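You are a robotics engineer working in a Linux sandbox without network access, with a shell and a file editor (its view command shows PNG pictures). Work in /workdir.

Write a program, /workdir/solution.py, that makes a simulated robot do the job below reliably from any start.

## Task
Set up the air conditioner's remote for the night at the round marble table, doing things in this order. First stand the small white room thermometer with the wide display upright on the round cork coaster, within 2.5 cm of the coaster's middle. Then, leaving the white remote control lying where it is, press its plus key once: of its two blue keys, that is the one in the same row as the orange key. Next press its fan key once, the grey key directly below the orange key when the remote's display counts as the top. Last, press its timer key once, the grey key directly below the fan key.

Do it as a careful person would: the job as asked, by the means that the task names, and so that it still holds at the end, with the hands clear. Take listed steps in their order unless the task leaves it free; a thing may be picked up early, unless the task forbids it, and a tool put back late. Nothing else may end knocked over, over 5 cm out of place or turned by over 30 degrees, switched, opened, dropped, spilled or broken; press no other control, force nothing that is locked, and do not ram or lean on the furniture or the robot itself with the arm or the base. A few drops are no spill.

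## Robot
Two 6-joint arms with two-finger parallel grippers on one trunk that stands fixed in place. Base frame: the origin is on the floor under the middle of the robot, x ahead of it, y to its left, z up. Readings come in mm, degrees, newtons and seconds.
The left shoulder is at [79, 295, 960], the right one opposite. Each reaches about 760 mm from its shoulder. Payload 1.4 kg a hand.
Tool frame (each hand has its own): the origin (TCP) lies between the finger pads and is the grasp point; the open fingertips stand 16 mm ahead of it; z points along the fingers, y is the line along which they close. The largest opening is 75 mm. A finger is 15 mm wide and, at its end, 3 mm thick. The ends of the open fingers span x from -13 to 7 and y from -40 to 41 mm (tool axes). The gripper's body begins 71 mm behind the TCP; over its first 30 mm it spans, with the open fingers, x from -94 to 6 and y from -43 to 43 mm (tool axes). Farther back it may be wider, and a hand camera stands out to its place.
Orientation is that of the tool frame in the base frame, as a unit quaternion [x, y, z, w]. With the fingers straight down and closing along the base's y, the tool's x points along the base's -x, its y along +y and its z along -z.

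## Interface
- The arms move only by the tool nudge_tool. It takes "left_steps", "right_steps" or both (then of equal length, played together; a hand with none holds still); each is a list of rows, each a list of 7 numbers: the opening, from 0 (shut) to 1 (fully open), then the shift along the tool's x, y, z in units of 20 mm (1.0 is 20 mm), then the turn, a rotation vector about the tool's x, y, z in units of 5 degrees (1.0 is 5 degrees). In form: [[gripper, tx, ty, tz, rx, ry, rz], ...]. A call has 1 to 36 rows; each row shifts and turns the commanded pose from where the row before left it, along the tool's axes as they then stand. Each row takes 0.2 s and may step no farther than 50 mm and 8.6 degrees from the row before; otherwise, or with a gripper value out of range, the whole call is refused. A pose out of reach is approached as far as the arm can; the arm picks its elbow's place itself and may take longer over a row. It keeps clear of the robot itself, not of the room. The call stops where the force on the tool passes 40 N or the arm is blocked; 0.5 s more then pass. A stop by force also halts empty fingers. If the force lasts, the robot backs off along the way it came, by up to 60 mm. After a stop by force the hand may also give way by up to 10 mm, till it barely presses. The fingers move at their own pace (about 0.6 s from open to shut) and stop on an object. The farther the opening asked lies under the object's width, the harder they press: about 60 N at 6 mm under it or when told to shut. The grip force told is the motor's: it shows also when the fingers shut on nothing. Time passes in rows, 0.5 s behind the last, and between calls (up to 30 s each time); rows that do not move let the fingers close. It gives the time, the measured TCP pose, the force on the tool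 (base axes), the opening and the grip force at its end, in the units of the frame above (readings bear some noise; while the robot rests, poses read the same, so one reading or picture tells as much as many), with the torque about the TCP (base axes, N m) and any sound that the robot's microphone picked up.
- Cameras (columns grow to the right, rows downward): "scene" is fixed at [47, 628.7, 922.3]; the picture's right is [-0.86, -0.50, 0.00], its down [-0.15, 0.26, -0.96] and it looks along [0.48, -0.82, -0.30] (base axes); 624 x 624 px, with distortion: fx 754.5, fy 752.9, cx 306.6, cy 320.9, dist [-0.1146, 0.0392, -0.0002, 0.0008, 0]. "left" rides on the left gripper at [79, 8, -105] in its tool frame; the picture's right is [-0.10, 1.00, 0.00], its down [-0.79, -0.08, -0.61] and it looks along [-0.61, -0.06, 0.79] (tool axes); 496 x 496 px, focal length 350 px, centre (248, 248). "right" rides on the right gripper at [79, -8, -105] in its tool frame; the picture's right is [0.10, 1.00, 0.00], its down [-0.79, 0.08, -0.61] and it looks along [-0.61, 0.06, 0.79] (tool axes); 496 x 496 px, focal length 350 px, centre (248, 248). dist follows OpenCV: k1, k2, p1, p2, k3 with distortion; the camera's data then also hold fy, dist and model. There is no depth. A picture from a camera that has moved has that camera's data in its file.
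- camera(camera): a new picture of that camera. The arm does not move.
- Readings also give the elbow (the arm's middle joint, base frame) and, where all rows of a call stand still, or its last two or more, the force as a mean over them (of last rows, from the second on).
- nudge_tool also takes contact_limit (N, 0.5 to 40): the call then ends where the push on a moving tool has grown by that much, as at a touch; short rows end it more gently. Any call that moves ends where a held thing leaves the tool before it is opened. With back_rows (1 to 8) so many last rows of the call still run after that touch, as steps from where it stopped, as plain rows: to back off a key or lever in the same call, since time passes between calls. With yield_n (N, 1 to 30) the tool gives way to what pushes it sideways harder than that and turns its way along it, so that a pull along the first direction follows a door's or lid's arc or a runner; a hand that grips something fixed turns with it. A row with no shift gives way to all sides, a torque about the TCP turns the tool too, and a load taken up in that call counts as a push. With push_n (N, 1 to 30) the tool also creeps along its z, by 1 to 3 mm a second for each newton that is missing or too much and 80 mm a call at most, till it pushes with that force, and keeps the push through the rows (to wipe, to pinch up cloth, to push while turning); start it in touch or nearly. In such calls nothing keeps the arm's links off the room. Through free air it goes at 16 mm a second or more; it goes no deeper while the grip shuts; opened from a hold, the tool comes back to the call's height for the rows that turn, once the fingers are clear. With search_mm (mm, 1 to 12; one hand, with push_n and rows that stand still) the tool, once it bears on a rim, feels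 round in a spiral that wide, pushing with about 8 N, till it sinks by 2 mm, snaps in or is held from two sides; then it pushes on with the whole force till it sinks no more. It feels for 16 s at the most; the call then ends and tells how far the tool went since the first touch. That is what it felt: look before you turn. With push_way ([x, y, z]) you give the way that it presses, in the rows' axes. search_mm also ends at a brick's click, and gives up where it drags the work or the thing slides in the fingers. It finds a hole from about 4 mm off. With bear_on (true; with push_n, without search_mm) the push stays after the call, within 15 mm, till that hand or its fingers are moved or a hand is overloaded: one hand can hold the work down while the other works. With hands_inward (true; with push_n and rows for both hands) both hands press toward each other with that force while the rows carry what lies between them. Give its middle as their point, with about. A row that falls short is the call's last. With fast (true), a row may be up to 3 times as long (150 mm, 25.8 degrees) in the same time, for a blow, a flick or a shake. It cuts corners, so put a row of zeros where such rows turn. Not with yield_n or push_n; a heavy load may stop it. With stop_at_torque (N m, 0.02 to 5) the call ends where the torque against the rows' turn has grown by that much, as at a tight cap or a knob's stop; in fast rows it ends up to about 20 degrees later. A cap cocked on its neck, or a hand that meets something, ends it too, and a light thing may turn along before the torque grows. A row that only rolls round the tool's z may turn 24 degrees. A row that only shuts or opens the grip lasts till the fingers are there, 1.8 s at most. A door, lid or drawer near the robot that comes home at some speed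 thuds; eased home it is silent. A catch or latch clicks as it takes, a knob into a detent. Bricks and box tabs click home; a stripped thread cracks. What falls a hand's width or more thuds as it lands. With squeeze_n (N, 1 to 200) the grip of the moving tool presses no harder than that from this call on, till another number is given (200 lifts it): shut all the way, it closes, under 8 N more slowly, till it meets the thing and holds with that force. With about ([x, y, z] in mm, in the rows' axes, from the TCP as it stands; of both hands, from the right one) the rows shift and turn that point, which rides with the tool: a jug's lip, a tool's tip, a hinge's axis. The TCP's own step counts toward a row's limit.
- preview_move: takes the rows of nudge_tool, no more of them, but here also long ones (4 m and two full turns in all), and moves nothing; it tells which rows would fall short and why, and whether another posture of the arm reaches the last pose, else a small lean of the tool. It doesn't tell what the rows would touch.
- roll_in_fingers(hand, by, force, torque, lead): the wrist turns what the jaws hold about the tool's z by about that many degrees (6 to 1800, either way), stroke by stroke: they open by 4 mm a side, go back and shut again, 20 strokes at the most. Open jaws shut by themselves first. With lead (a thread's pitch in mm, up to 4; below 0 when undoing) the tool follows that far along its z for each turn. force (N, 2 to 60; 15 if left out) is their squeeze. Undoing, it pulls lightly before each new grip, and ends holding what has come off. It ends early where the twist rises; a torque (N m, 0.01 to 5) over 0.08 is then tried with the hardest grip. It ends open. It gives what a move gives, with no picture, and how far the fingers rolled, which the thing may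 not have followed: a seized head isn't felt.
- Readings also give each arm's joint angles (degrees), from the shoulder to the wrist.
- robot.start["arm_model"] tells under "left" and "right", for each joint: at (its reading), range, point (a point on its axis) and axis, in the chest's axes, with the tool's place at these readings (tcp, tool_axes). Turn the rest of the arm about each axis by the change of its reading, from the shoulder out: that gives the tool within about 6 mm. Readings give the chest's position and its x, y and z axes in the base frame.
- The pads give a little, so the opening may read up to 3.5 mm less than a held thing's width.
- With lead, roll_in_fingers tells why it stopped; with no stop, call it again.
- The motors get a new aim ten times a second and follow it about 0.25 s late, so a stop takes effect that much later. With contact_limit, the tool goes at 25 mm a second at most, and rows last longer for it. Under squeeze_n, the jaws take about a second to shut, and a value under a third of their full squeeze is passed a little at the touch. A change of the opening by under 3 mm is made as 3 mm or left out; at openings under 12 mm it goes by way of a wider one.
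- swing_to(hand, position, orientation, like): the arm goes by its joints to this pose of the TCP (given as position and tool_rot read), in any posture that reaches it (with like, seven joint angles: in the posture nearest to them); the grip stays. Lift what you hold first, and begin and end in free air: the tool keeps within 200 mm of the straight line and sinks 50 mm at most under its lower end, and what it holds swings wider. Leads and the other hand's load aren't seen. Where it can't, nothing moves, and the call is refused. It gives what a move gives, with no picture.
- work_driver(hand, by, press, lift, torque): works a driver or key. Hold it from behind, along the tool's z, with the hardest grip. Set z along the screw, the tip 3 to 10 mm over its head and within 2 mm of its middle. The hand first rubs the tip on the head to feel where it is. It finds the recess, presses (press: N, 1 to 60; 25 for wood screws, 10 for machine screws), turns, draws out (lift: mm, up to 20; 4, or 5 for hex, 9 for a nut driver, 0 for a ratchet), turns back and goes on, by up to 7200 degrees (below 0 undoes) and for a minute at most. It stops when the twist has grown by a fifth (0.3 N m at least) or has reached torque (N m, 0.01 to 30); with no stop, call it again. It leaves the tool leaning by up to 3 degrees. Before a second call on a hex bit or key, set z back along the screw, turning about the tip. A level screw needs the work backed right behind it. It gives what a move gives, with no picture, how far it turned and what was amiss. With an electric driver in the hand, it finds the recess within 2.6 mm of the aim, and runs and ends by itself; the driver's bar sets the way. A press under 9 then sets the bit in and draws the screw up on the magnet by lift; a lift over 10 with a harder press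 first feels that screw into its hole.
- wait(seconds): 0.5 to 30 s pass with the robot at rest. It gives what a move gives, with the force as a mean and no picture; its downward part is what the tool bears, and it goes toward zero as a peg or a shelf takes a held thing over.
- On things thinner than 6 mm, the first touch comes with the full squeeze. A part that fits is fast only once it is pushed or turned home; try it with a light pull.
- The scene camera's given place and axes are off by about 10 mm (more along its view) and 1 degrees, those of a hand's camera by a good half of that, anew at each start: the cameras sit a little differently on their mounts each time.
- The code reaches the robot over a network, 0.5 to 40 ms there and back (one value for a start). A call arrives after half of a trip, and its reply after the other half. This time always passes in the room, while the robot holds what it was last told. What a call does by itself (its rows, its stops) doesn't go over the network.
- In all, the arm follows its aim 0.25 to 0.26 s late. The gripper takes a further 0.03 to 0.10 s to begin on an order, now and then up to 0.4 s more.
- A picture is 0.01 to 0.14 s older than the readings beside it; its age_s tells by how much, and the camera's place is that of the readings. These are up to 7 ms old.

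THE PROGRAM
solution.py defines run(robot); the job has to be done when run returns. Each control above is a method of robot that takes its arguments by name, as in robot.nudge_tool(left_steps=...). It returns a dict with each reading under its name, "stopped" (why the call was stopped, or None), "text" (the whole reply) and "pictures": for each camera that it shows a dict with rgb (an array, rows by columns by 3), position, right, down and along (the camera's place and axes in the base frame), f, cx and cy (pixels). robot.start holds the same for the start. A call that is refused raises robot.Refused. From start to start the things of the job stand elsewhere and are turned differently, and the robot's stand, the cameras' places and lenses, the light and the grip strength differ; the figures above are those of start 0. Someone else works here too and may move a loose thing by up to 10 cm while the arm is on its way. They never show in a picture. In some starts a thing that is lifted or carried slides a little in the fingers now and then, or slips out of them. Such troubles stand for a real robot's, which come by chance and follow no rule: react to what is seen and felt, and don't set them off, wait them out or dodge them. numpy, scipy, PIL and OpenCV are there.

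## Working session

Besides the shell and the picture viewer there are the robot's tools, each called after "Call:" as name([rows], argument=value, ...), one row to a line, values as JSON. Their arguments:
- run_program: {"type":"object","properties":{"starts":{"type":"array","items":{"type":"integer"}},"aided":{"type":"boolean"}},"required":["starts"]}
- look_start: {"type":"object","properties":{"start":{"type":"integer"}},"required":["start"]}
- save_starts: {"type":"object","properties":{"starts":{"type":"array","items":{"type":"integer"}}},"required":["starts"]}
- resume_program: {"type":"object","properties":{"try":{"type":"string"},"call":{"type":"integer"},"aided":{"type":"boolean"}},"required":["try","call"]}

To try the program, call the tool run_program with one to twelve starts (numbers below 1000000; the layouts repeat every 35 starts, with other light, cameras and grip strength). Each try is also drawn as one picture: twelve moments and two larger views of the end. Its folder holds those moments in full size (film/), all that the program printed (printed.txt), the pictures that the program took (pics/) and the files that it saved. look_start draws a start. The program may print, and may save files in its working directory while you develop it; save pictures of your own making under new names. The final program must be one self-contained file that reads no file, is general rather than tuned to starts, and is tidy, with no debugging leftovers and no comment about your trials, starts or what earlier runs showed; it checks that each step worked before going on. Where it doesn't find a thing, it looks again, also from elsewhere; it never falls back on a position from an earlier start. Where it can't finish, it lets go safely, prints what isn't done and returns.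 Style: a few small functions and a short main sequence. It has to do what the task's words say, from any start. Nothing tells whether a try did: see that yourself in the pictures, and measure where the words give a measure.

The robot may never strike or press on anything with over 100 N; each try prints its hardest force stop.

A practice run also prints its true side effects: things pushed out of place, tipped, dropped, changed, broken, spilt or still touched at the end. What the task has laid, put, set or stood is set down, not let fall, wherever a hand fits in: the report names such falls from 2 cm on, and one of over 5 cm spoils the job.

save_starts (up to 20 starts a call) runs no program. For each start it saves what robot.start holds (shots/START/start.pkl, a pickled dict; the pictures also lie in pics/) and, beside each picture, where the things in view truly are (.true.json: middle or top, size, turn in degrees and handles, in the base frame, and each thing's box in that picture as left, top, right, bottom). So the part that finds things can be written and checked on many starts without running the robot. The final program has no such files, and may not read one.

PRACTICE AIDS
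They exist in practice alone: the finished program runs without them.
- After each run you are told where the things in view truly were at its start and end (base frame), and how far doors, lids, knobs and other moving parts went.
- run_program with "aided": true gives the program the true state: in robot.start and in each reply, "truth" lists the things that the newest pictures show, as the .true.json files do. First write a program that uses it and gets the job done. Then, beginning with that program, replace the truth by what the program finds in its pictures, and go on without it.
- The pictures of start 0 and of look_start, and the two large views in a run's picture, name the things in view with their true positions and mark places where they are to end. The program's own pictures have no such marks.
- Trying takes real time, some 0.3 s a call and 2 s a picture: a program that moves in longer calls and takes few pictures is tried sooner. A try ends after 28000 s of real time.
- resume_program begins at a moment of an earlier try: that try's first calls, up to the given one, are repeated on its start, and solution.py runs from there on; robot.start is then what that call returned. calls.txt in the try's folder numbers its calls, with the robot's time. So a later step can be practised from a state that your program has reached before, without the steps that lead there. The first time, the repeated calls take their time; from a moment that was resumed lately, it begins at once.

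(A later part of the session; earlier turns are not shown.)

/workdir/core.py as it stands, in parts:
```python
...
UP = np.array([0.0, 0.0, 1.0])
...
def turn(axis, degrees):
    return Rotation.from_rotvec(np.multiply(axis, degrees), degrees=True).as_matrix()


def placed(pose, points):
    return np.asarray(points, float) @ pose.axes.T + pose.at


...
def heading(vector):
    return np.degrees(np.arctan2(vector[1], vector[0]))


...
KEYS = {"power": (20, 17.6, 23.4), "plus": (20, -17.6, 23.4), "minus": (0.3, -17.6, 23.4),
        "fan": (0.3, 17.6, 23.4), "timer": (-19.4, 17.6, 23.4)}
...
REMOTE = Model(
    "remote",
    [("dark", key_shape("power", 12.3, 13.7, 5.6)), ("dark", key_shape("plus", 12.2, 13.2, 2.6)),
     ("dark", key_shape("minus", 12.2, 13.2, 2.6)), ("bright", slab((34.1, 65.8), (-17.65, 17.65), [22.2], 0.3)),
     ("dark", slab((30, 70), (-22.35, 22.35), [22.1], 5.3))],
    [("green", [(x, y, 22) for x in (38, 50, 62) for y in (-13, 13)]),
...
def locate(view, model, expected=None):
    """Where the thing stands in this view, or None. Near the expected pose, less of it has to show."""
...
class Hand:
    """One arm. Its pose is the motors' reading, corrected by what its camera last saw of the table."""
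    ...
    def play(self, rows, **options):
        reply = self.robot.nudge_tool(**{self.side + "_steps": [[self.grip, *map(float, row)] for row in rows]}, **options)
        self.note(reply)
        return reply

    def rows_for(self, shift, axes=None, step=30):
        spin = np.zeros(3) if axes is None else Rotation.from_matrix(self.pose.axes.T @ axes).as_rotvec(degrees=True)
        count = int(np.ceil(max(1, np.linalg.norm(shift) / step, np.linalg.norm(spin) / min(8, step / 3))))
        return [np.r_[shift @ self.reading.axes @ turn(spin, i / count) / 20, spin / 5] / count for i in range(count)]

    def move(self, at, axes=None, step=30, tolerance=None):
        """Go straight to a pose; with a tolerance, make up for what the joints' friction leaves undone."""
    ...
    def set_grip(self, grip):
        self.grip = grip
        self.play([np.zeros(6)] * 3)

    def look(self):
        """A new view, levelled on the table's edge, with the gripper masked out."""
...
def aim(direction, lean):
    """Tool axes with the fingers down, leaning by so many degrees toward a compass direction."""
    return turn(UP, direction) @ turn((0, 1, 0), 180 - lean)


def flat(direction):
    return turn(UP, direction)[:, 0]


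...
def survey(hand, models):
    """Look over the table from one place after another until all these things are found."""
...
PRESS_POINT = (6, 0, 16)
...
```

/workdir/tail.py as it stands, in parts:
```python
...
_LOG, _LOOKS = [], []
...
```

```bash
cd /workdir && cat > exp3.py <<'E'

def _run(robot):
    import builtins
    global print
    say = builtins.print; print = lambda *a, **k: None
    rng = np.random.default_rng(int(abs(robot.start['right_position'][0] * 100)))
    right = Hand(robot, "right")
    right.look()
    remote, = survey(right, [REMOTE])
    right.set_grip(0)
    Z = np.zeros(6)
    for n in range(54):
        key = ('plus', 'fan', 'timer')[n % 3]
        speed, depth, back, extra = rng.choice([2, 4]), rng.choice([4, 6, 9]), rng.choice([0, 0.4, 0.8]), rng.choice([0, 0, 6])
        target = placed(remote, KEYS[key])
        lean = max(8, (np.linalg.norm((target - right.shoulder)[:2]) - 446) * 0.235) + extra
        direction = heading(target - right.shoulder)
        axes = aim(direction, lean)
        right.move(target + 30 * UP - axes @ PRESS_POINT, axes)
        if n == 0: remote = locate(right.look(), REMOTE, remote)
        miss = placed(remote, KEYS[key]) + 9 * UP - placed(right.pose, PRESS_POINT)
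        misses = []
        for it in range(6):
            away = 15 * UP + 8 * flat(direction + 90)
            right.play(right.rows_for(away) + right.rows_for(miss - away, step=8) + [Z])
            remote = locate(right.look(), REMOTE, remote)
            miss = placed(remote, KEYS[key]) + 6 * UP - placed(right.pose, PRESS_POINT)
            misses.append(round(float(np.linalg.norm(miss[:2])), 1))
            if np.linalg.norm(miss[:2]) < 1.3 and abs(miss[2]) < 3: break
        off = (placed(right.pose, PRESS_POINT) - remote.at) @ remote.axes - KEYS[key]
        push = (-UP - back * flat(direction)) * depth
        rows = right.rows_for(-UP * off[2], step=speed) + right.rows_for(push, step=speed * np.hypot(1, back)) + [Z] + right.rows_for(-push, step=10) + right.rows_for(UP * 32, step=16)
        tr = [t['centre'] for t in [o for o in _LOG if 'truth' in o][-1]['truth'] if t['name'] == 'white remote control']
        el = [o for o in _LOG if 'right_joint angles' in o][-1]['right_joint angles'][3]
        reply = right.play(rows)
        say('RESULT', round(lean), round(el), key, speed, depth, back, *off.round(1), 'N', reply.get('heard', '').count('click'), np.array(tr)[:, :2].ravel(), misses, reply['stopped'] or '')
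        _LOOKS.clear(); del _LOG[:-8]
E
cat core.py tail.py exp3.py > solution.py
```

```text
(no output)
```

Call:
run_program(starts=[0,24,3], aided=true)

```text
start 0: the program ran to its end; ended at 786 s after 631 calls; force stops 0; side effects: none; picture: runs/008_start0/film.png
truly, at the start (base frame, mm): room thermometer middle [434.0, 161.0, 592.0], turned -90.0 degrees; coaster top [630.0, 81.0, 556.0], turned -135.0 degrees; white remote plus key middle [518.0, -79.0, 573.0], slid to -0.0 (shut 0.0, open 1.0); white remote fan key middle [496.0, -45.0, 573.0], slid to -0.0 (shut 0.0, open 1.0); white remote timer key middle [477.0, -46.0, 573.0], slid to -0.0 (shut 0.0, open 1.0); white remote light key middle [479.0, -82.0, 573.0], slid to -0.0 (shut 0.0, open 1.0); white remote turbo key middle [478.0, -64.0, 573.0], slid to -0.0 (shut 0.0, open 1.0); white remote minus key middle [498.0, -80.0, 573.0], slid to -0.0 (shut 0.0, open 1.0); white remote swing key middle [497.0, -63.0, 573.0], slid to -0.0 (shut 0.0, open 1.0); white remote mode key middle [517.0, -61.0, 573.0], slid to -0.0 (shut 0.0, open 1.0); white remote control middle [497.0, -63.0, 561.0], turned -86.0 degrees; white remote power key middle [516.0, -44.0, 573.0], slid to -0.0 (shut 0.0, open 1.0); coaster middle [630.0, 81.0, 553.0], turned -135.0 degrees; round marble table middle [544.0, -32.0, 275.0], turned -90.0 degrees; remote stand middle [724.0, -112.0, 600.0], turned -90.0 degrees
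truly, at the end (base frame, mm): room thermometer middle [434.0, 161.0, 592.0], turned -90.0 degrees; coaster top [630.0, 81.0, 556.0], turned -135.0 degrees; white remote plus key middle [523.0, -78.0, 573.0], slid to -0.0 (shut 0.0, open 1.0); white remote fan key middle [501.0, -44.0, 573.0], slid to -0.0 (shut 0.0, open 1.0); white remote timer key middle [482.0, -45.0, 573.0], slid to -0.0 (shut 0.0, open 1.0); white remote turbo key middle [483.0, -62.0, 573.0], slid to -0.0 (shut 0.0, open 1.0); white remote swing key middle [502.0, -61.0, 573.0], slid to -0.0 (shut 0.0, open 1.0); white remote light key middle [484.0, -80.0, 573.0], slid to -0.0 (shut 0.0, open 1.0); white remote minus key middle [503.0, -79.0, 573.0], slid to -0.0 (shut 0.0, open 1.0); white remote control middle [502.0, -61.0, 561.0], turned -87.0 degrees; white remote battery lid middle [453.0, -64.0, 552.0], slid to 0.0 (shut 0.0, open 54.0); white remote power key middle [521.0, -43.0, 573.0], slid to -0.0 (shut 0.0, open 1.0); white remote mode key middle [522.0, -60.0, 573.0], slid to -0.0 (shut 0.0, open 1.0); round marble table middle [544.0, -32.0, 275.0], turned -90.0 degrees; coaster middle [630.0, 81.0, 553.0], turned -135.0 degrees; remote stand middle [724.0, -112.0, 600.0], turned -90.0 degrees
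truly, parts that move: white remote plus key slides from 0 (shut) to 1 (open) mm: -0 at the start, -0 to 1.2 on the way, -0 at the end; white remote fan key slides from 0 (shut) to 1 (open) mm: -0 at the start, -0 to 1.2 on the way, -0 at the end; white remote timer key slides from 0 (shut) to 1 (open) mm: -0 at the start, -0 to 0.9 on the way, -0 at the end; white remote light key slides from 0 (shut) to 1 (open) mm: -0 at the start, -0 to -0 on the way, -0 at the end; white remote turbo key slides from 0 (shut) to 1 (open) mm: -0 at the start, -0 to -0 on the way, -0 at the end; white remote minus key slides from 0 (shut) to 1 (open) mm: -0 at the start, -0 to -0 on the way, -0 at the end; white remote swing key slides from 0 (shut) to 1 (open) mm: -0 at the start, -0 to -0 on the way, -0 at the end; white remote mode key slides from 0 (shut) to 1 (open) mm: -0 at the start, -0 to -0 on the way, -0 at the end
] [9.1, 4.8, 1.1] 
RESULT 10 55 timer 2 6 0.8 2.4 3.8 6.4 N 1 [496. -64.] [7.9, 4.1, 3.1, 2.6, 2.0, 4.4] 
RESULT 14 54 plus 2 6 0.0 0.0 1.1 6.4 N 1 [496. -64.] [0.3, 3.3, 1.0] 
RESULT 20 70 fan 4 9 0.4 1.1 -0.8 5.6 N 2 [496. -64.] [3.6, 2.2, 1.4, 2.6, 2.8, 1.4] 
RESULT 16 71 timer 4 6 0.0 -0.9 0.6 7.8 N 3 [497. -64.] [11.5, 5.9, 2.8, 1.0] 
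RESULT 14 56 plus 4 6 0.8 0.1 1.1 5.8 N 2 [497. -63.] [4.5, 2.6, 2.4, 4.0, 2.3, 1.0] 
RESULT 14 56 fan 2 6 0.8 0.9 0.1 3.1 N 1 [498. -63.] [4.7, 3.0, 1.4, 1.4, 1.8, 0.9] 
RESULT 16 70 timer 2 4 0.8 -1.0 0.4 5.6 N 1 [498. -63.] [6.2, 2.3, 2.0, 1.1] 
RESULT 20 69 plus 4 9 0.4 1.6 2.5 7.4 N 2 [497. -63.] [7.7, 5.4, 2.8, 2.7, 1.6, 2.8] 
RESULT 14 58 fan 2 4 0.8 -3.8 -1.3 6.2 N 0 [498. -63.] [3.8, 6.7, 11.3, 10.0, 2.0, 4.1] 
RESULT 10 55 timer 4 6 0.4 5.2 3.1 12.0 N 1 [498. -63.] [2.9, 4.8, 6.2, 9.3, 7.1, 5.9] 
RESULT 14 56 plus 2 9 0.8 0.7 0.8 6.0 N 1 [498. -63.] [8.0, 4.2, 1.3, 1.0] 
RESULT 21 70 fan 4 4 0.8 2.3 2.8 6.5 N 2 [498. -63.] [6.8, 3.8, 1.7, 2.5, 1.7, 3.5] 
RESULT 10 56 timer 2 4 0.4 4.8 1.9 11.1 N 1 [498. -63.] [3.0, 1.9, 2.9, 4.0, 2.7, 5.0] 
RESULT 14 54 plus 2 4 0.8 0.7 0.0 5.5 N 1 [498. -63.] [6.2, 0.7] 
RESULT 14 57 fan 2 4 0.0 0.4 -0.6 4.7 N 0 [498. -63.] [13.7, 0.8] 
RESULT 10 56 timer 4 6 0.0 -0.1 1.2 3.8 N 2 [498. -63.] [11.2, 1.9, 1.8, 1.4, 1.1] 
RESULT 20 69 plus 4 4 0.0 -0.8 -0.5 5.2 N 4 [498. -63.] [4.8, 3.0, 1.6, 1.0] 
RESULT 21 70 fan 4 4 0.0 1.1 0.5 4.9 N 2 [498. -63.] [7.4, 6.1, 4.9, 2.1, 1.2] 
RESULT 10 56 timer 4 9 0.0 -2.2 -1.7 3.6 N 1 [498. -63.] [3.7, 3.7, 1.9, 3.5, 4.0, 2.9] 
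RESULT 21 70 plus 4 6 0.0 -0.8 -0.5 4.2 N 3 [498. -63.] [4.3, 2.3, 1.4, 4.4, 1.0] 
RESULT 15 57 fan 4 9 0.4 -0.5 -0.8 4.4 N 2 [499. -63.] [2.4, 1.4, 1.0] 
RESULT 11 57 timer 4 9 0.0 -0.1 1.1 7.4 N 1 [499. -63.] [12.2, 2.2, 1.0] 
RESULT 15 56 plus 4 4 0.8 -3.8 0.6 6.5 N 1 [499. -63.] [2.8, 2.9, 2.8, 6.2, 2.0, 3.8] 
RESULT 15 58 fan 4 4 0.4 -0.7 0.7 5.2 N 1 [499. -63.] [13.5, 3.0, 6.9, 6.6, 1.8, 0.9] 
RESULT 10 55 timer 4 9 0.8 0.6 2.0 8.7 N 1 [499. -63.] [7.0, 5.0, 4.0, 6.4, 4.5, 1.9] 
RESULT 21 69 plus 2 9 0.0 -1.0 -0.3 6.4 N 1 [499. -63.] [4.5, 1.1] 
RESULT 15 56 fan 2 6 0.4 -1.0 0.5 3.7 N 1 [501. -62.] [4.8, 4.5, 1.1] 
RESULT 11 56 timer 2 9 0.0 1.2 0.2 6.2 N 1 [501. -62.] [13.9, 1.1] 
RESULT 15 53 plus 4 9 0.0 0.3 1.4 8.0 N 1 [501. -62.] [3.9, 1.3] 
RESULT 21 70 fan 4 6 0.0 -0.1 0.6 6.3 N 2 [501. -62.] [2.8, 4.7, 1.3, 2.1, 0.5] 
RESULT 17 71 timer 4 6 0.0 -0.6 -0.6 4.2 N 1 [502. -61.] [8.9, 5.4, 1.7, 4.5, 7.8, 0.9]

start 24: the program ran to its end; ended at 810 s after 641 calls; force stops 0; side effects: none; picture: runs/008_start24/film.png
truly, at the start (base frame, mm): room thermometer middle [448.0, 153.0, 592.0], turned -90.0 degrees; coaster top [628.0, 160.0, 556.0], turned 129.0 degrees; white remote plus key middle [518.0, -29.0, 573.0], slid to -0.0 (shut 0.0, open 1.0); white remote fan key middle [496.0, 5.0, 573.0], slid to -0.0 (shut 0.0, open 1.0); white remote timer key middle [477.0, 4.0, 573.0], slid to -0.0 (shut 0.0, open 1.0); white remote light key middle [479.0, -32.0, 573.0], slid to -0.0 (shut 0.0, open 1.0); white remote turbo key middle [478.0, -14.0, 573.0], slid to -0.0 (shut 0.0, open 1.0); white remote minus key middle [498.0, -30.0, 573.0], slid to -0.0 (shut 0.0, open 1.0); white remote swing key middle [497.0, -13.0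, 573.0], slid to -0.0 (shut 0.0, open 1.0); white remote mode key middle [517.0, -11.0, 573.0], slid to -0.0 (shut 0.0, open 1.0); white remote control middle [497.0, -13.0, 561.0], turned -86.0 degrees; white remote power key middle [516.0, 6.0, 573.0], slid to -0.0 (shut 0.0, open 1.0); coaster middle [628.0, 160.0, 553.0], turned 129.0 degrees; round marble table middle [545.0, 18.0, 275.0], turned -90.0 degrees
truly, at the end (base frame, mm): room thermometer middle [448.0, 153.0, 592.0], turned -90.0 degrees; coaster top [628.0, 160.0, 556.0], turned 129.0 degrees; white remote plus key middle [536.0, -14.0, 573.0], slid to -0.0 (shut 0.0, open 1.0); white remote fan key middle [516.0, 21.0, 573.0], slid to -0.0 (shut 0.0, open 1.0); white remote timer key middle [497.0, 21.0, 573.0], slid to -0.0 (shut 0.0, open 1.0); white remote turbo key middle [497.0, 4.0, 573.0], slid to -0.0 (shut 0.0, open 1.0); white remote swing key middle [516.0, 4.0, 573.0], slid to -0.0 (shut 0.0, open 1.0); white remote light key middle [497.0, -14.0, 573.0], slid to -0.0 (shut 0.0, open 1.0); white remote minus key middle [516.0, -14.0, 573.0], slid to -0.0 (shut 0.0, open 1.0); white remote control middle [517.0, 4.0, 561.0], turned -90.0 degrees; white remote power key middle [536.0, 21.0, 573.0], slid to -0.0 (shut 0.0, open 1.0); white remote mode key middle [536.0, 4.0, 573.0], slid to -0.0 (shut 0.0, open 1.0); white remote battery lid middle [468.0, 4.0, 552.0], slid to 0.0 (shut 0.0, open 54.0); round marble table middle [545.0, 18.0, 275.0], turned -90.0 degrees; coaster middle [628.0, 160.0, 553.0], turned 129.0 degrees; remote stand middle [724.0, -62.0, 600.0], turned -90.0 degrees
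truly, parts that move: white remote plus key slides from 0 (shut) to 1 (open) mm: -0 at the start, -0 to 0.8 on the way, -0 at the end; white remote fan key slides from 0 (shut) to 1 (open) mm: -0 at the start, -0 to 1.2 on the way, -0 at the end; white remote timer key slides from 0 (shut) to 1 (open) mm: -0 at the start, -0 to 1.1 on the way, -0 at the end; white remote light key slides from 0 (shut) to 1 (open) mm: -0 at the start, -0 to -0 on the way, -0 at the end; white remote turbo key slides from 0 (shut) to 1 (open) mm: -0 at the start, -0 to -0 on the way, -0 at the end; white remote minus key slides from 0 (shut) to 1 (open) mm: -0 at the start, -0 to -0 on the way, -0 at the end; white remote swing key slides from 0 (shut) to 1 (open) mm: -0 at the start, -0 to -0 on the way, -0 at the end; white remote mode key slides from 0 (shut) to 1 (open) mm: -0 at the start, -0 to -0 on the way, -0 at the end
 1 [512.  -3.] [8.2, 4.8, 1.8, 1.1] 
RESULT 25 57 plus 4 9 0.4 -4.1 -1.3 4.5 N 2 [512.  -3.] [4.8, 2.2, 7.8, 2.9, 2.4, 4.3] 
RESULT 25 53 fan 4 6 0.4 7.2 4.8 13.4 N 2 [515.  -1.] [7.3, 3.3, 2.8, 3.2, 6.2, 8.5] 
RESULT 22 56 timer 2 9 0.8 0.9 1.9 7.7 N 1 [516.  -1.] [5.3, 2.1, 2.6, 4.1, 1.7, 2.0] 
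RESULT 26 55 plus 4 4 0.4 4.3 2.8 8.7 N 3 [516.  -1.] [2.3, 3.6, 2.9, 8.0, 4.3, 5.0] 
RESULT 26 58 fan 2 6 0.0 -0.7 -0.9 7.5 N 3 [516.  -1.] [9.7, 3.8, 3.8, 4.3, 1.3] 
RESULT 28 68 timer 4 9 0.8 -0.1 -1.1 4.2 N 1 [517.   0.] [5.1, 2.0, 1.2] 
RESULT 26 55 plus 2 4 0.8 1.3 1.8 5.7 N 2 [517.   0.] [7.4, 4.9, 2.1, 2.3, 3.3, 2.0] 
RESULT 27 57 fan 2 4 0.0 1.1 0.7 8.2 N 3 [517.   0.] [5.3, 2.9, 4.2, 6.0, 6.2, 1.2] 
RESULT 23 57 timer 2 4 0.4 1.7 1.2 10.1 N 2 [520.   2.] [6.7, 4.9, 1.9, 8.1, 4.0, 2.0] 
RESULT 27 56 plus 4 9 0.4 -1.0 -0.6 4.4 N 2 [520.   2.] [3.6, 2.6, 5.0, 1.2] 
RESULT 27 57 fan 4 9 0.4 1.2 -0.4 5.4 N 2 [520.   2.] [12.5, 5.8, 1.3] 
RESULT 23 57 timer 2 9 0.4 0.8 -0.8 4.4 N 1 [521.   2.] [13.4, 3.1, 2.4, 1.2] 
RESULT 33 67 plus 4 6 0.0 -1.1 -0.0 5.1 N 4 [521.   2.] [4.0, 3.7, 2.3, 1.7, 1.1] 
RESULT 28 55 fan 4 4 0.8 0.8 -0.7 5.6 N 2 [522.   3.] [2.8, 3.0, 1.2] 
RESULT 24 57 timer 2 9 0.0 -0.4 -0.1 4.3 N 2 [522.   3.] [8.1, 5.6, 2.4, 5.5, 0.5] 
RESULT 34 66 plus 2 6 0.8 0.6 -0.9 3.2 N 2 [524.   4.] [3.1, 3.7, 5.7, 1.2] 
RESULT 29 57 fan 2 9 0.8 0.6 -0.5 6.5 N 2 [524.   4.] [4.9, 7.3, 6.6, 6.0, 0.9] 
RESULT 25 57 timer 4 4 0.8 1.0 2.4 8.7 N 2 [524.   4.] [8.5, 6.9, 1.8, 2.4, 3.7, 2.4] 
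RESULT 28 57 plus 2 9 0.0 -4.3 -2.1 2.3 N 3 [524.   4.] [8.3, 7.1, 1.4, 1.4, 2.5, 4.8] 
RESULT 29 57 fan 4 9 0.8 -0.7 -0.0 7.1 N 3 [526.   5.] [11.0, 3.3, 4.2, 4.7, 2.3, 0.7] 
RESULT 25 56 timer 2 9 0.4 -1.1 -0.1 5.0 N 2 [526.   5.] [8.3, 1.9, 1.2] 
RESULT 29 53 plus 2 9 0.0 9.1 3.4 14.1 N 2 [526.   5.] [7.9, 4.7, 4.1, 4.4, 7.8, 9.7] 
RESULT 29 62 fan 2 6 0.4 -1.2 -1.3 6.0 N 1 [515.   3.] [13.3, 6.7, 6.1, 7.1, 3.3, 1.9] 
RESULT 23 54 timer 4 6 0.0 9.7 8.6 17.0 N 4 [515.   3.] [13.8, 5.2, 5.1, 3.3, 7.5, 12.7] 
RESULT 26 55 plus 2 4 0.4 0.7 0.4 7.7 N 1 [516.   4.] [9.4, 1.7, 3.8, 1.6, 1.7, 0.7] 
RESULT 33 67 fan 4 4 0.8 1.0 -0.3 4.6 N 1 [516.   4.] [6.4, 1.1] 
RESULT 24 55 timer 2 9 0.4 9.1 4.3 15.5 N 3 [516.   3.] [3.7, 2.0, 5.3, 10.1, 9.1, 9.9] 
RESULT 26 58 plus 2 4 0.4 -2.6 -1.1 3.8 N 0 [517.   4.] [11.7, 4.1, 5.5, 7.2, 1.4, 2.8] 
RESULT 27 54 fan 4 4 0.4 1.3 0.2 5.3 N 2 [517.   4.] [7.4, 1.3] 
RESULT 24 56 timer 4 4 0.8 -0.3 -0.1 6.3 N 0 [517.   4.] [5.1, 1.7, 1.9, 0.4]

start 3: the program ran to its end; ended at 695 s after 537 calls; force stops 0; side effects: none; picture: runs/008_start3/film.png
truly, at the start (base frame, mm): room thermometer middle [344.0, 61.0, 592.0], turned -90.0 degrees; coaster top [671.0, 94.0, 556.0], turned 96.0 degrees; white remote plus key middle [468.0, -79.0, 573.0], slid to -0.0 (shut 0.0, open 1.0); white remote fan key middle [446.0, -45.0, 573.0], slid to -0.0 (shut 0.0, open 1.0); white remote timer key middle [427.0, -46.0, 573.0], slid to -0.0 (shut 0.0, open 1.0); white remote light key middle [429.0, -82.0, 573.0], slid to -0.0 (shut 0.0, open 1.0); white remote minus key middle [448.0, -80.0, 573.0], slid to -0.0 (shut 0.0, open 1.0); white remote turbo key middle [428.0, -64.0, 573.0], slid to -0.0 (shut 0.0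, open 1.0); white remote swing key middle [447.0, -63.0, 573.0], slid to -0.0 (shut 0.0, open 1.0); white remote mode key middle [467.0, -61.0, 573.0], slid to -0.0 (shut 0.0, open 1.0); white remote control middle [447.0, -63.0, 561.0], turned -86.0 degrees; white remote power key middle [466.0, -44.0, 573.0], slid to -0.0 (shut 0.0, open 1.0); coaster middle [671.0, 94.0, 553.0], turned 96.0 degrees; round marble table middle [494.0, -32.0, 275.0], turned -90.0 degrees; remote stand middle [674.0, -112.0, 600.0], turned -90.0 degrees
truly, at the end (base frame, mm): room thermometer middle [344.0, 61.0, 592.0], turned -90.0 degrees; coaster top [671.0, 94.0, 556.0], turned 96.0 degrees; white remote plus key middle [473.0, -76.0, 573.0], slid to -0.0 (shut 0.0, open 1.0); white remote fan key middle [450.0, -43.0, 573.0], slid to -0.0 (shut 0.0, open 1.0); white remote timer key middle [431.0, -44.0, 573.0], slid to -0.0 (shut 0.0, open 1.0); white remote turbo key middle [433.0, -62.0, 573.0], slid to -0.0 (shut 0.0, open 1.0); white remote swing key middle [452.0, -60.0, 573.0], slid to -0.0 (shut 0.0, open 1.0); white remote light key middle [434.0, -79.0, 573.0], slid to -0.0 (shut 0.0, open 1.0); white remote minus key middle [453.0, -78.0, 573.0], slid to -0.0 (shut 0.0, open 1.0); white remote power key middle [470.0, -41.0, 573.0], slid to -0.0 (shut 0.0, open 1.0); white remote control middle [452.0, -60.0, 561.0], turned -86.0 degrees; white remote mode key middle [472.0, -59.0, 573.0], slid to -0.0 (shut 0.0, open 1.0); white remote battery lid middle [403.0, -64.0, 552.0], slid to 0.0 (shut 0.0, open 54.0); round marble table middle [494.0, -32.0, 275.0], turned -90.0 degrees; remote stand middle [674.0, -112.0, 600.0], turned -90.0 degrees; coaster middle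 [671.0, 94.0, 553.0], turned 96.0 degrees
truly, parts that move: white remote plus key slides from 0 (shut) to 1 (open) mm: -0 at the start, -0 to -0 on the way, -0 at the end; white remote fan key slides from 0 (shut) to 1 (open) mm: -0 at the start, -0 to -0 on the way, -0 at the end; white remote timer key slides from 0 (shut) to 1 (open) mm: -0 at the start, -0 to -0 on the way, -0 at the end; white remote light key slides from 0 (shut) to 1 (open) mm: -0 at the start, -0 to -0 on the way, -0 at the end; white remote minus key slides from 0 (shut) to 1 (open) mm: -0 at the start, -0 to -0 on the way, -0 at the end; white remote turbo key slides from 0 (shut) to 1 (open) mm: -0 at the start, -0 to -0 on the way, -0 at the end; white remote swing key slides from 0 (shut) to 1 (open) mm: -0 at the start, -0 to -0 on the way, -0 at the end; white remote mode key slides from 0 (shut) to 1 (open) mm: -0 at the start, -0 to -0 on the way, -0 at the end
77 plus 4 4 0.0 -0.6 -0.2 6.1 N 2 [448. -63.] [8.9, 4.7, 0.6] 
RESULT 8 66 fan 2 6 0.0 -0.1 0.6 6.2 N 1 [450. -62.] [5.2, 4.3, 0.7] 
RESULT 8 72 timer 4 6 0.8 0.8 0.8 7.2 N 1 [450. -62.] [6.2, 1.1] 
RESULT 14 76 plus 2 9 0.4 0.5 0.4 6.3 N 1 [450. -62.] [9.0, 5.8, 0.7] 
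RESULT 8 66 fan 2 9 0.4 -0.4 0.5 5.9 N 1 [450. -62.] [5.4, 0.7] 
RESULT 8 72 timer 4 6 0.0 -0.8 -0.8 6.2 N 1 [450. -62.] [6.0, 1.7, 1.1] 
RESULT 14 76 plus 2 4 0.0 0.1 -0.1 6.6 N 1 [450. -62.] [7.8, 4.5, 0.1] 
RESULT 8 65 fan 4 4 0.4 1.8 0.7 8.0 N 0 [450. -62.] [5.4, 1.7, 2.7, 5.8, 2.7, 1.9] 
RESULT 8 72 timer 2 9 0.0 1.1 0.1 4.3 N 1 [449. -62.] [4.4, 1.5, 6.3, 1.0] 
RESULT 14 77 plus 4 6 0.0 -0.6 -0.9 8.1 N 1 [449. -62.] [12.0, 6.2, 1.9, 1.0] 
RESULT 8 65 fan 4 6 0.8 -2.6 -1.6 4.6 N 1 [450. -61.] [5.5, 1.3, 1.8, 1.6, 1.7, 3.0] 
RESULT 8 72 timer 4 4 0.0 4.6 1.8 8.8 N 1 [450. -61.] [6.3, 2.3, 2.7, 3.0, 3.3, 4.9] 
RESULT 14 76 plus 2 6 0.8 0.6 -0.5 6.3 N 1 [450. -61.] [6.4, 2.7, 1.5, 2.9, 0.7] 
RESULT 8 65 fan 2 9 0.4 1.3 -0.3 6.6 N 1 [450. -61.] [4.5, 3.1, 3.3, 4.9, 1.2] 
RESULT 14 82 timer 2 9 0.8 0.9 0.5 6.8 N 1 [450. -61.] [4.3, 1.0] 
RESULT 8 64 plus 2 6 0.8 -0.5 -0.2 6.6 N 1 [450. -61.] [5.2, 2.6, 1.5, 0.5] 
RESULT 14 77 fan 2 4 0.4 0.6 0.0 6.0 N 1 [450. -61.] [2.0, 1.9, 4.4, 0.5] 
RESULT 8 72 timer 4 6 0.0 1.2 -0.5 6.1 N 1 [450. -61.] [4.5, 1.7, 1.7, 1.3] 
RESULT 8 65 plus 2 9 0.4 -2.7 -0.7 5.3 N 1 [450. -61.] [5.6, 1.9, 2.1, 3.4, 4.0, 2.7] 
RESULT 8 64 fan 4 6 0.8 -1.1 -0.7 6.8 N 1 [450. -61.] [8.6, 2.5, 1.3] 
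RESULT 14 83 timer 4 9 0.0 0.4 -0.1 6.0 N 2 [450. -61.] [4.0, 2.5, 2.9, 0.3] 
RESULT 14 75 plus 4 4 0.4 1.3 0.1 7.2 N 0 [451. -61.] [6.5, 3.0, 1.4, 1.3] 
RESULT 8 64 fan 2 4 0.4 0.7 0.4 5.6 N 1 [451. -61.] [5.3, 5.7, 4.3, 2.4, 1.8, 0.8] 
RESULT 14 83 timer 2 9 0.4 0.5 0.7 5.6 N 1 [451. -61.] [4.1, 3.8, 1.7, 1.8, 0.9] 
RESULT 8 63 plus 2 4 0.8 -0.7 -0.8 6.8 N 0 [451. -61.] [5.6, 2.3, 3.5, 2.0, 1.1] 
RESULT 8 63 fan 2 9 0.8 -0.3 -0.1 4.8 N 1 [451. -61.] [4.7, 1.5, 2.7, 0.3] 
RESULT 14 82 timer 4 9 0.0 -0.3 -0.4 5.3 N 1 [451. -61.] [5.4, 0.5] 
RESULT 8 64 plus 4 4 0.0 0.9 -0.6 6.3 N 1 [451. -61.] [4.8, 2.9, 2.9, 5.2, 1.1] 
RESULT 8 64 fan 2 4 0.4 2.0 0.9 9.2 N 1 [452. -61.] [9.7, 3.7, 2.8, 2.6, 3.6, 2.2] 
RESULT 14 82 timer 4 6 0.8 0.0 0.5 4.6 N 0 [452. -61.] [6.6, 0.5] 
RESULT 8 63 plus 2 6 0.4 -0.8 -0.3 6.2 N 1 [452. -61.] [4.1, 3.0, 0.9] 
RESULT 14 74 fan 4 4 0.0 1.1 0.4 5.7 N 1 [452. -61.] [3.0, 1.1] 
RESULT 8 71 timer 2 4 0.8 -0.1 0.4 5.4 N 0 [452. -60.] [4.0, 1.3, 2.7, 0.5]
```

```bash
cd /workdir && cat > exp4.py <<'E'

def _run(robot):
    import builtins
    global print
    say = builtins.print; print = lambda *a, **k: None
    right = Hand(robot, "right")
    right.look()
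    remote, = survey(right, [REMOTE])
    right.set_grip(0)
    Z = np.zeros(6)
    target = placed(remote, KEYS['fan'])
    direction = heading(target - right.shoulder); F = turn(UP, direction)
    lean = max(8, (np.linalg.norm((target - right.shoulder)[:2]) - 446) * 0.235)
    axes = aim(direction, lean)
    right.move(target + 50 * UP - axes @ PRESS_POINT, axes)
    right.move(target + 35 * UP - axes @ PRESS_POINT, axes, step=5)
    R0 = right.reading.axes; p0 = right.reading.at; cmd = np.zeros(3); q0 = None
    def go(tag, steps, look=True):
        nonlocal cmd, remote, q0
        rows = [np.r_[(F @ s) @ R0 / 20, 0, 0, 0] for s in np.array(steps, float)]
        r = right.play(rows); cmd += np.sum(steps, 0); a = (right.reading.at - p0) @ F
        q = np.array(r['right_joint angles'])[[0, 1, 3, 4, 5, 6]]; q0 = q if q0 is None else q0
        tip = ''
        if look:
            remote = locate(right.look(), REMOTE, remote)
            tip = (placed(right.pose, PRESS_POINT) - placed(remote, KEYS['fan'])) @ F
        say(tag, 'cmd', cmd, 'read', a, 'later', (right.reading.at - p0) @ F, 'true', tip, 'q', q - q0, 'F', np.array(r['right_force']) @ F, r['time'], r.get('heard', ''))
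    z = lambda d, n=1: [(0, 0, d)] * n
    go('rest', z(0)); go('rest', z(0))
    for sp in (8, 4, 2, 1):
        for k in range(4): go(f'cycle {sp}', z(16) + z(-sp, 16 // sp) + z(0))
    for k in range(4): go('cycle ease', z(16) + z(0) + z(-4, 2) + z(-3) + z(-2) + z(-1.5) + z(-1) + z(-.5) + z(0))
    for k in range(14): go('step', z(-1), k % 2)
    for k in range(14): go('stepup', z(1), k % 2)
    for k in range(8): go('step2', z(-2), k % 2)
    go('up', z(4, 4))
    for k in range(10): go('out', [(1, 0, 0)], k % 2)
    for k in range(16): go('in', [(-1, 0, 0)], k % 2)
    for k in range(8): go('side', [(0, 1, 0)], k % 2)
    for k in range(10): go('side-', [(0, -1, 0)], k % 2)
    _LOOKS.clear()
E
cat core.py tail.py exp4.py > solution.py
```

```text
(no output)
```

Call:
run_program(starts=[24])

```text
start 24: the program ran to its end; ended at 165 s after 172 calls; force stops 0; side effects: none; picture: runs/009_start24/film.png
truly, at the start (base frame, mm): room thermometer middle [448.0, 153.0, 592.0], turned -90.0 degrees; coaster top [628.0, 160.0, 556.0], turned 129.0 degrees; white remote plus key middle [518.0, -29.0, 573.0], slid to -0.0 (shut 0.0, open 1.0); white remote fan key middle [496.0, 5.0, 573.0], slid to -0.0 (shut 0.0, open 1.0); white remote timer key middle [477.0, 4.0, 573.0], slid to -0.0 (shut 0.0, open 1.0); white remote light key middle [479.0, -32.0, 573.0], slid to -0.0 (shut 0.0, open 1.0); white remote turbo key middle [478.0, -14.0, 573.0], slid to -0.0 (shut 0.0, open 1.0); white remote minus key middle [498.0, -30.0, 573.0], slid to -0.0 (shut 0.0, open 1.0); white remote swing key middle [497.0, -13.0, 573.0], slid to -0.0 (shut 0.0, open 1.0); white remote mode key middle [517.0, -11.0, 573.0], slid to -0.0 (shut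 0.0, open 1.0); white remote control middle [497.0, -13.0, 561.0], turned -86.0 degrees; white remote power key middle [516.0, 6.0, 573.0], slid to -0.0 (shut 0.0, open 1.0); coaster middle [628.0, 160.0, 553.0], turned 129.0 degrees; round marble table middle [545.0, 18.0, 275.0], turned -90.0 degrees
truly, at the end (base frame, mm): room thermometer middle [448.0, 153.0, 592.0], turned -90.0 degrees; coaster top [628.0, 160.0, 556.0], turned 129.0 degrees; white remote plus key middle [518.0, -29.0, 573.0], slid to -0.0 (shut 0.0, open 1.0); white remote fan key middle [496.0, 5.0, 573.0], slid to -0.0 (shut 0.0, open 1.0); white remote timer key middle [477.0, 4.0, 573.0], slid to -0.0 (shut 0.0, open 1.0); white remote turbo key middle [478.0, -14.0, 573.0], slid to -0.0 (shut 0.0, open 1.0); white remote swing key middle [497.0, -13.0, 573.0], slid to -0.0 (shut 0.0, open 1.0); white remote light key middle [479.0, -32.0, 573.0], slid to -0.0 (shut 0.0, open 1.0); white remote minus key middle [498.0, -30.0, 573.0], slid to -0.0 (shut 0.0, open 1.0); white remote mode key middle [517.0, -11.0, 573.0], slid to -0.0 (shut 0.0, open 1.0); white remote power key middle [516.0, 6.0, 573.0], slid to -0.0 (shut 0.0, open 1.0); white remote control middle [497.0, -13.0, 561.0], turned -86.0 degrees; white remote battery lid middle [448.0, -16.0, 552.0], slid to 0.0 (shut 0.0, open 54.0); round marble table middle [545.0, 18.0, 275.0], turned -90.0 degrees; coaster middle [628.0, 160.0, 553.0], turned 129.0 degrees; remote stand middle [724.0, -62.0, 600.0], turned -90.0 degrees
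truly, parts that move: white remote plus key slides from 0 (shut) to 1 (open) mm: -0 at the start, -0 to -0 on the way, -0 at the end; white remote fan key slides from 0 (shut) to 1 (open) mm: -0 at the start, -0 to -0 on the way, -0 at the end; white remote timer key slides from 0 (shut) to 1 (open) mm: -0 at the start, -0 to -0 on the way, -0 at the end; white remote light key slides from 0 (shut) to 1 (open) mm: -0 at the start, -0 to -0 on the way, -0 at the end; white remote turbo key slides from 0 (shut) to 1 (open) mm: -0 at the start, -0 to -0 on the way, -0 at the end; white remote minus key slides from 0 (shut) to 1 (open) mm: -0 at the start, -0 to -0 on the way, -0 at the end; white remote swing key slides from 0 (shut) to 1 (open) mm: -0 at the start, -0 to -0 on the way, -0 at the end; white remote mode key slides from 0 (shut) to 1 (open) mm: -0 at the start, -0 to -0 on the way, -0 at the end
 -2.7 -11.9] true [-19.4  -4.9  21.2] q [-0.2  0.9  1.4 -1.1  0.  -0.6] F [ 5.2 -0.4 -2.5] 148.3 
side cmd [-6.  3.  0.] read [ -9.   -2.8 -11.6] later [ -9.   -2.8 -11.6] true  q [-0.2  0.8  1.5 -1.1  0.1 -0.6] F [ 5.  -0.6 -3.2] 149.7 
side cmd [-6.  4.  0.] read [ -9.   -2.3 -11.6] later [ -8.6  -1.8 -11.5] true [-19.5  -4.9  21.9] q [-0.1  0.8  1.5 -1.1  0.1 -0.5] F [ 6.  -0.8 -3.2] 150.5 
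side cmd [-6.  5.  0.] read [ -8.9  -1.3 -11.6] later [ -8.9  -1.3 -11.6] true  q [ 0.   0.7  1.5 -1.1  0.1 -0.5] F [ 7.  -0.5 -3.3] 151.8 
side cmd [-6.  6.  0.] read [ -9.1  -0.2 -11.3] later [ -8.8   0.4 -11.1] true [-19.5  -2.8  22. ] q [ 0.1  0.7  1.5 -1.1  0.1 -0.4] F [ 5.9 -0.4 -4.1] 152.5 
side cmd [-6.  7.  0.] read [ -9.1   1.1 -11.4] later [ -9.1   1.1 -11.4] true  q [ 0.2  0.7  1.5 -1.1  0.1 -0.2] F [ 5.7 -1.3 -3.5] 153.8 
side cmd [-6.  8.  0.] read [ -9.    2.5 -11.3] later [ -8.7   3.  -11.2] true [-19.4  -0.3  22.1] q [ 0.4  0.7  1.5 -1.1  0.1 -0.1] F [ 5.4 -0.5 -3.5] 154.6 
side- cmd [-6.  7.  0.] read [ -9.    2.1 -11.2] later [ -9.    2.1 -11.2] true  q [ 0.3  0.7  1.5 -1.1  0.1 -0.1] F [ 5.1  0.1 -3.4] 155.9 
side- cmd [-6.  6.  0.] read [ -9.    1.9 -11.2] later [ -8.7   2.3 -11.1] true [-19.3  -0.2  22.2] q [ 0.3  0.7  1.5 -1.1  0.1 -0.1] F [ 4.2  0.3 -3.1] 156.7 
side- cmd [-6.  5.  0.] read [ -8.8   1.5 -11.2] later [ -8.8   1.5 -11.2] true  q [ 0.3  0.7  1.5 -1.1  0.1 -0.1] F [ 8.5  0.6 -5. ] 158.0 
side- cmd [-6.  4.  0.] read [ -9.8   0.4 -11.6] later [ -9.5   1.1 -11.5] true [-20.   -0.2  22.1] q [ 0.1  0.6  1.8 -1.3  0.1 -0.2] F [ 3.5 -0.3 -1.6] 158.7 
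side- cmd [-6.  3.  0.] read [ -9.6  -0.2 -11.4] later [ -9.6  -0.2 -11.4] true  q [ 0.1  0.6  1.8 -1.2  0.1 -0.2] F [ 4.   0.1 -3.3] 160.1 
side- cmd [-6.  2.  0.] read [ -9.5  -0.5 -11.4] later [ -9.3   0.  -11.2] true [-19.9  -0.3  22.3] q [ 0.   0.6  1.8 -1.2  0.1 -0.2] F [ 4.   0.3 -2.7] 160.8 
side- cmd [-6.  1.  0.] read [ -9.8  -1.5 -11.4] later [ -9.8  -1.5 -11.4] true  q [-0.1  0.5  1.8 -1.2  0.1 -0.3] F [ 3.4 -0.2 -2. ] 162.3 
side- cmd [-6.  0.  0.] read [ -9.8  -1.6 -11.6] later [ -9.3  -1.1 -11.2] true [-19.8  -1.5  22.3] q [-0.1  0.6  1.8 -1.3  0.1 -0.3] F [ 1.5  0.8 -2. ] 163.1 
side- cmd [-6. -1.  0.] read [ -9.5  -3.9 -11.3] later [ -9.5  -3.9 -11.3] true  q [-0.3  0.5  1.8 -1.3  0.1 -0.5] F [-1.3  1.1 -0.9] 164.4 
side- cmd [-6. -2.  0.] read [ -9.4  -4.9 -11. ] later [ -9.   -4.6 -10.8] true [-19.7  -4.9  22.4] q [-0.4  0.5  1.8 -1.3  0.1 -0.7] F [ 3.5  0.9 -2.9] 165.1
```

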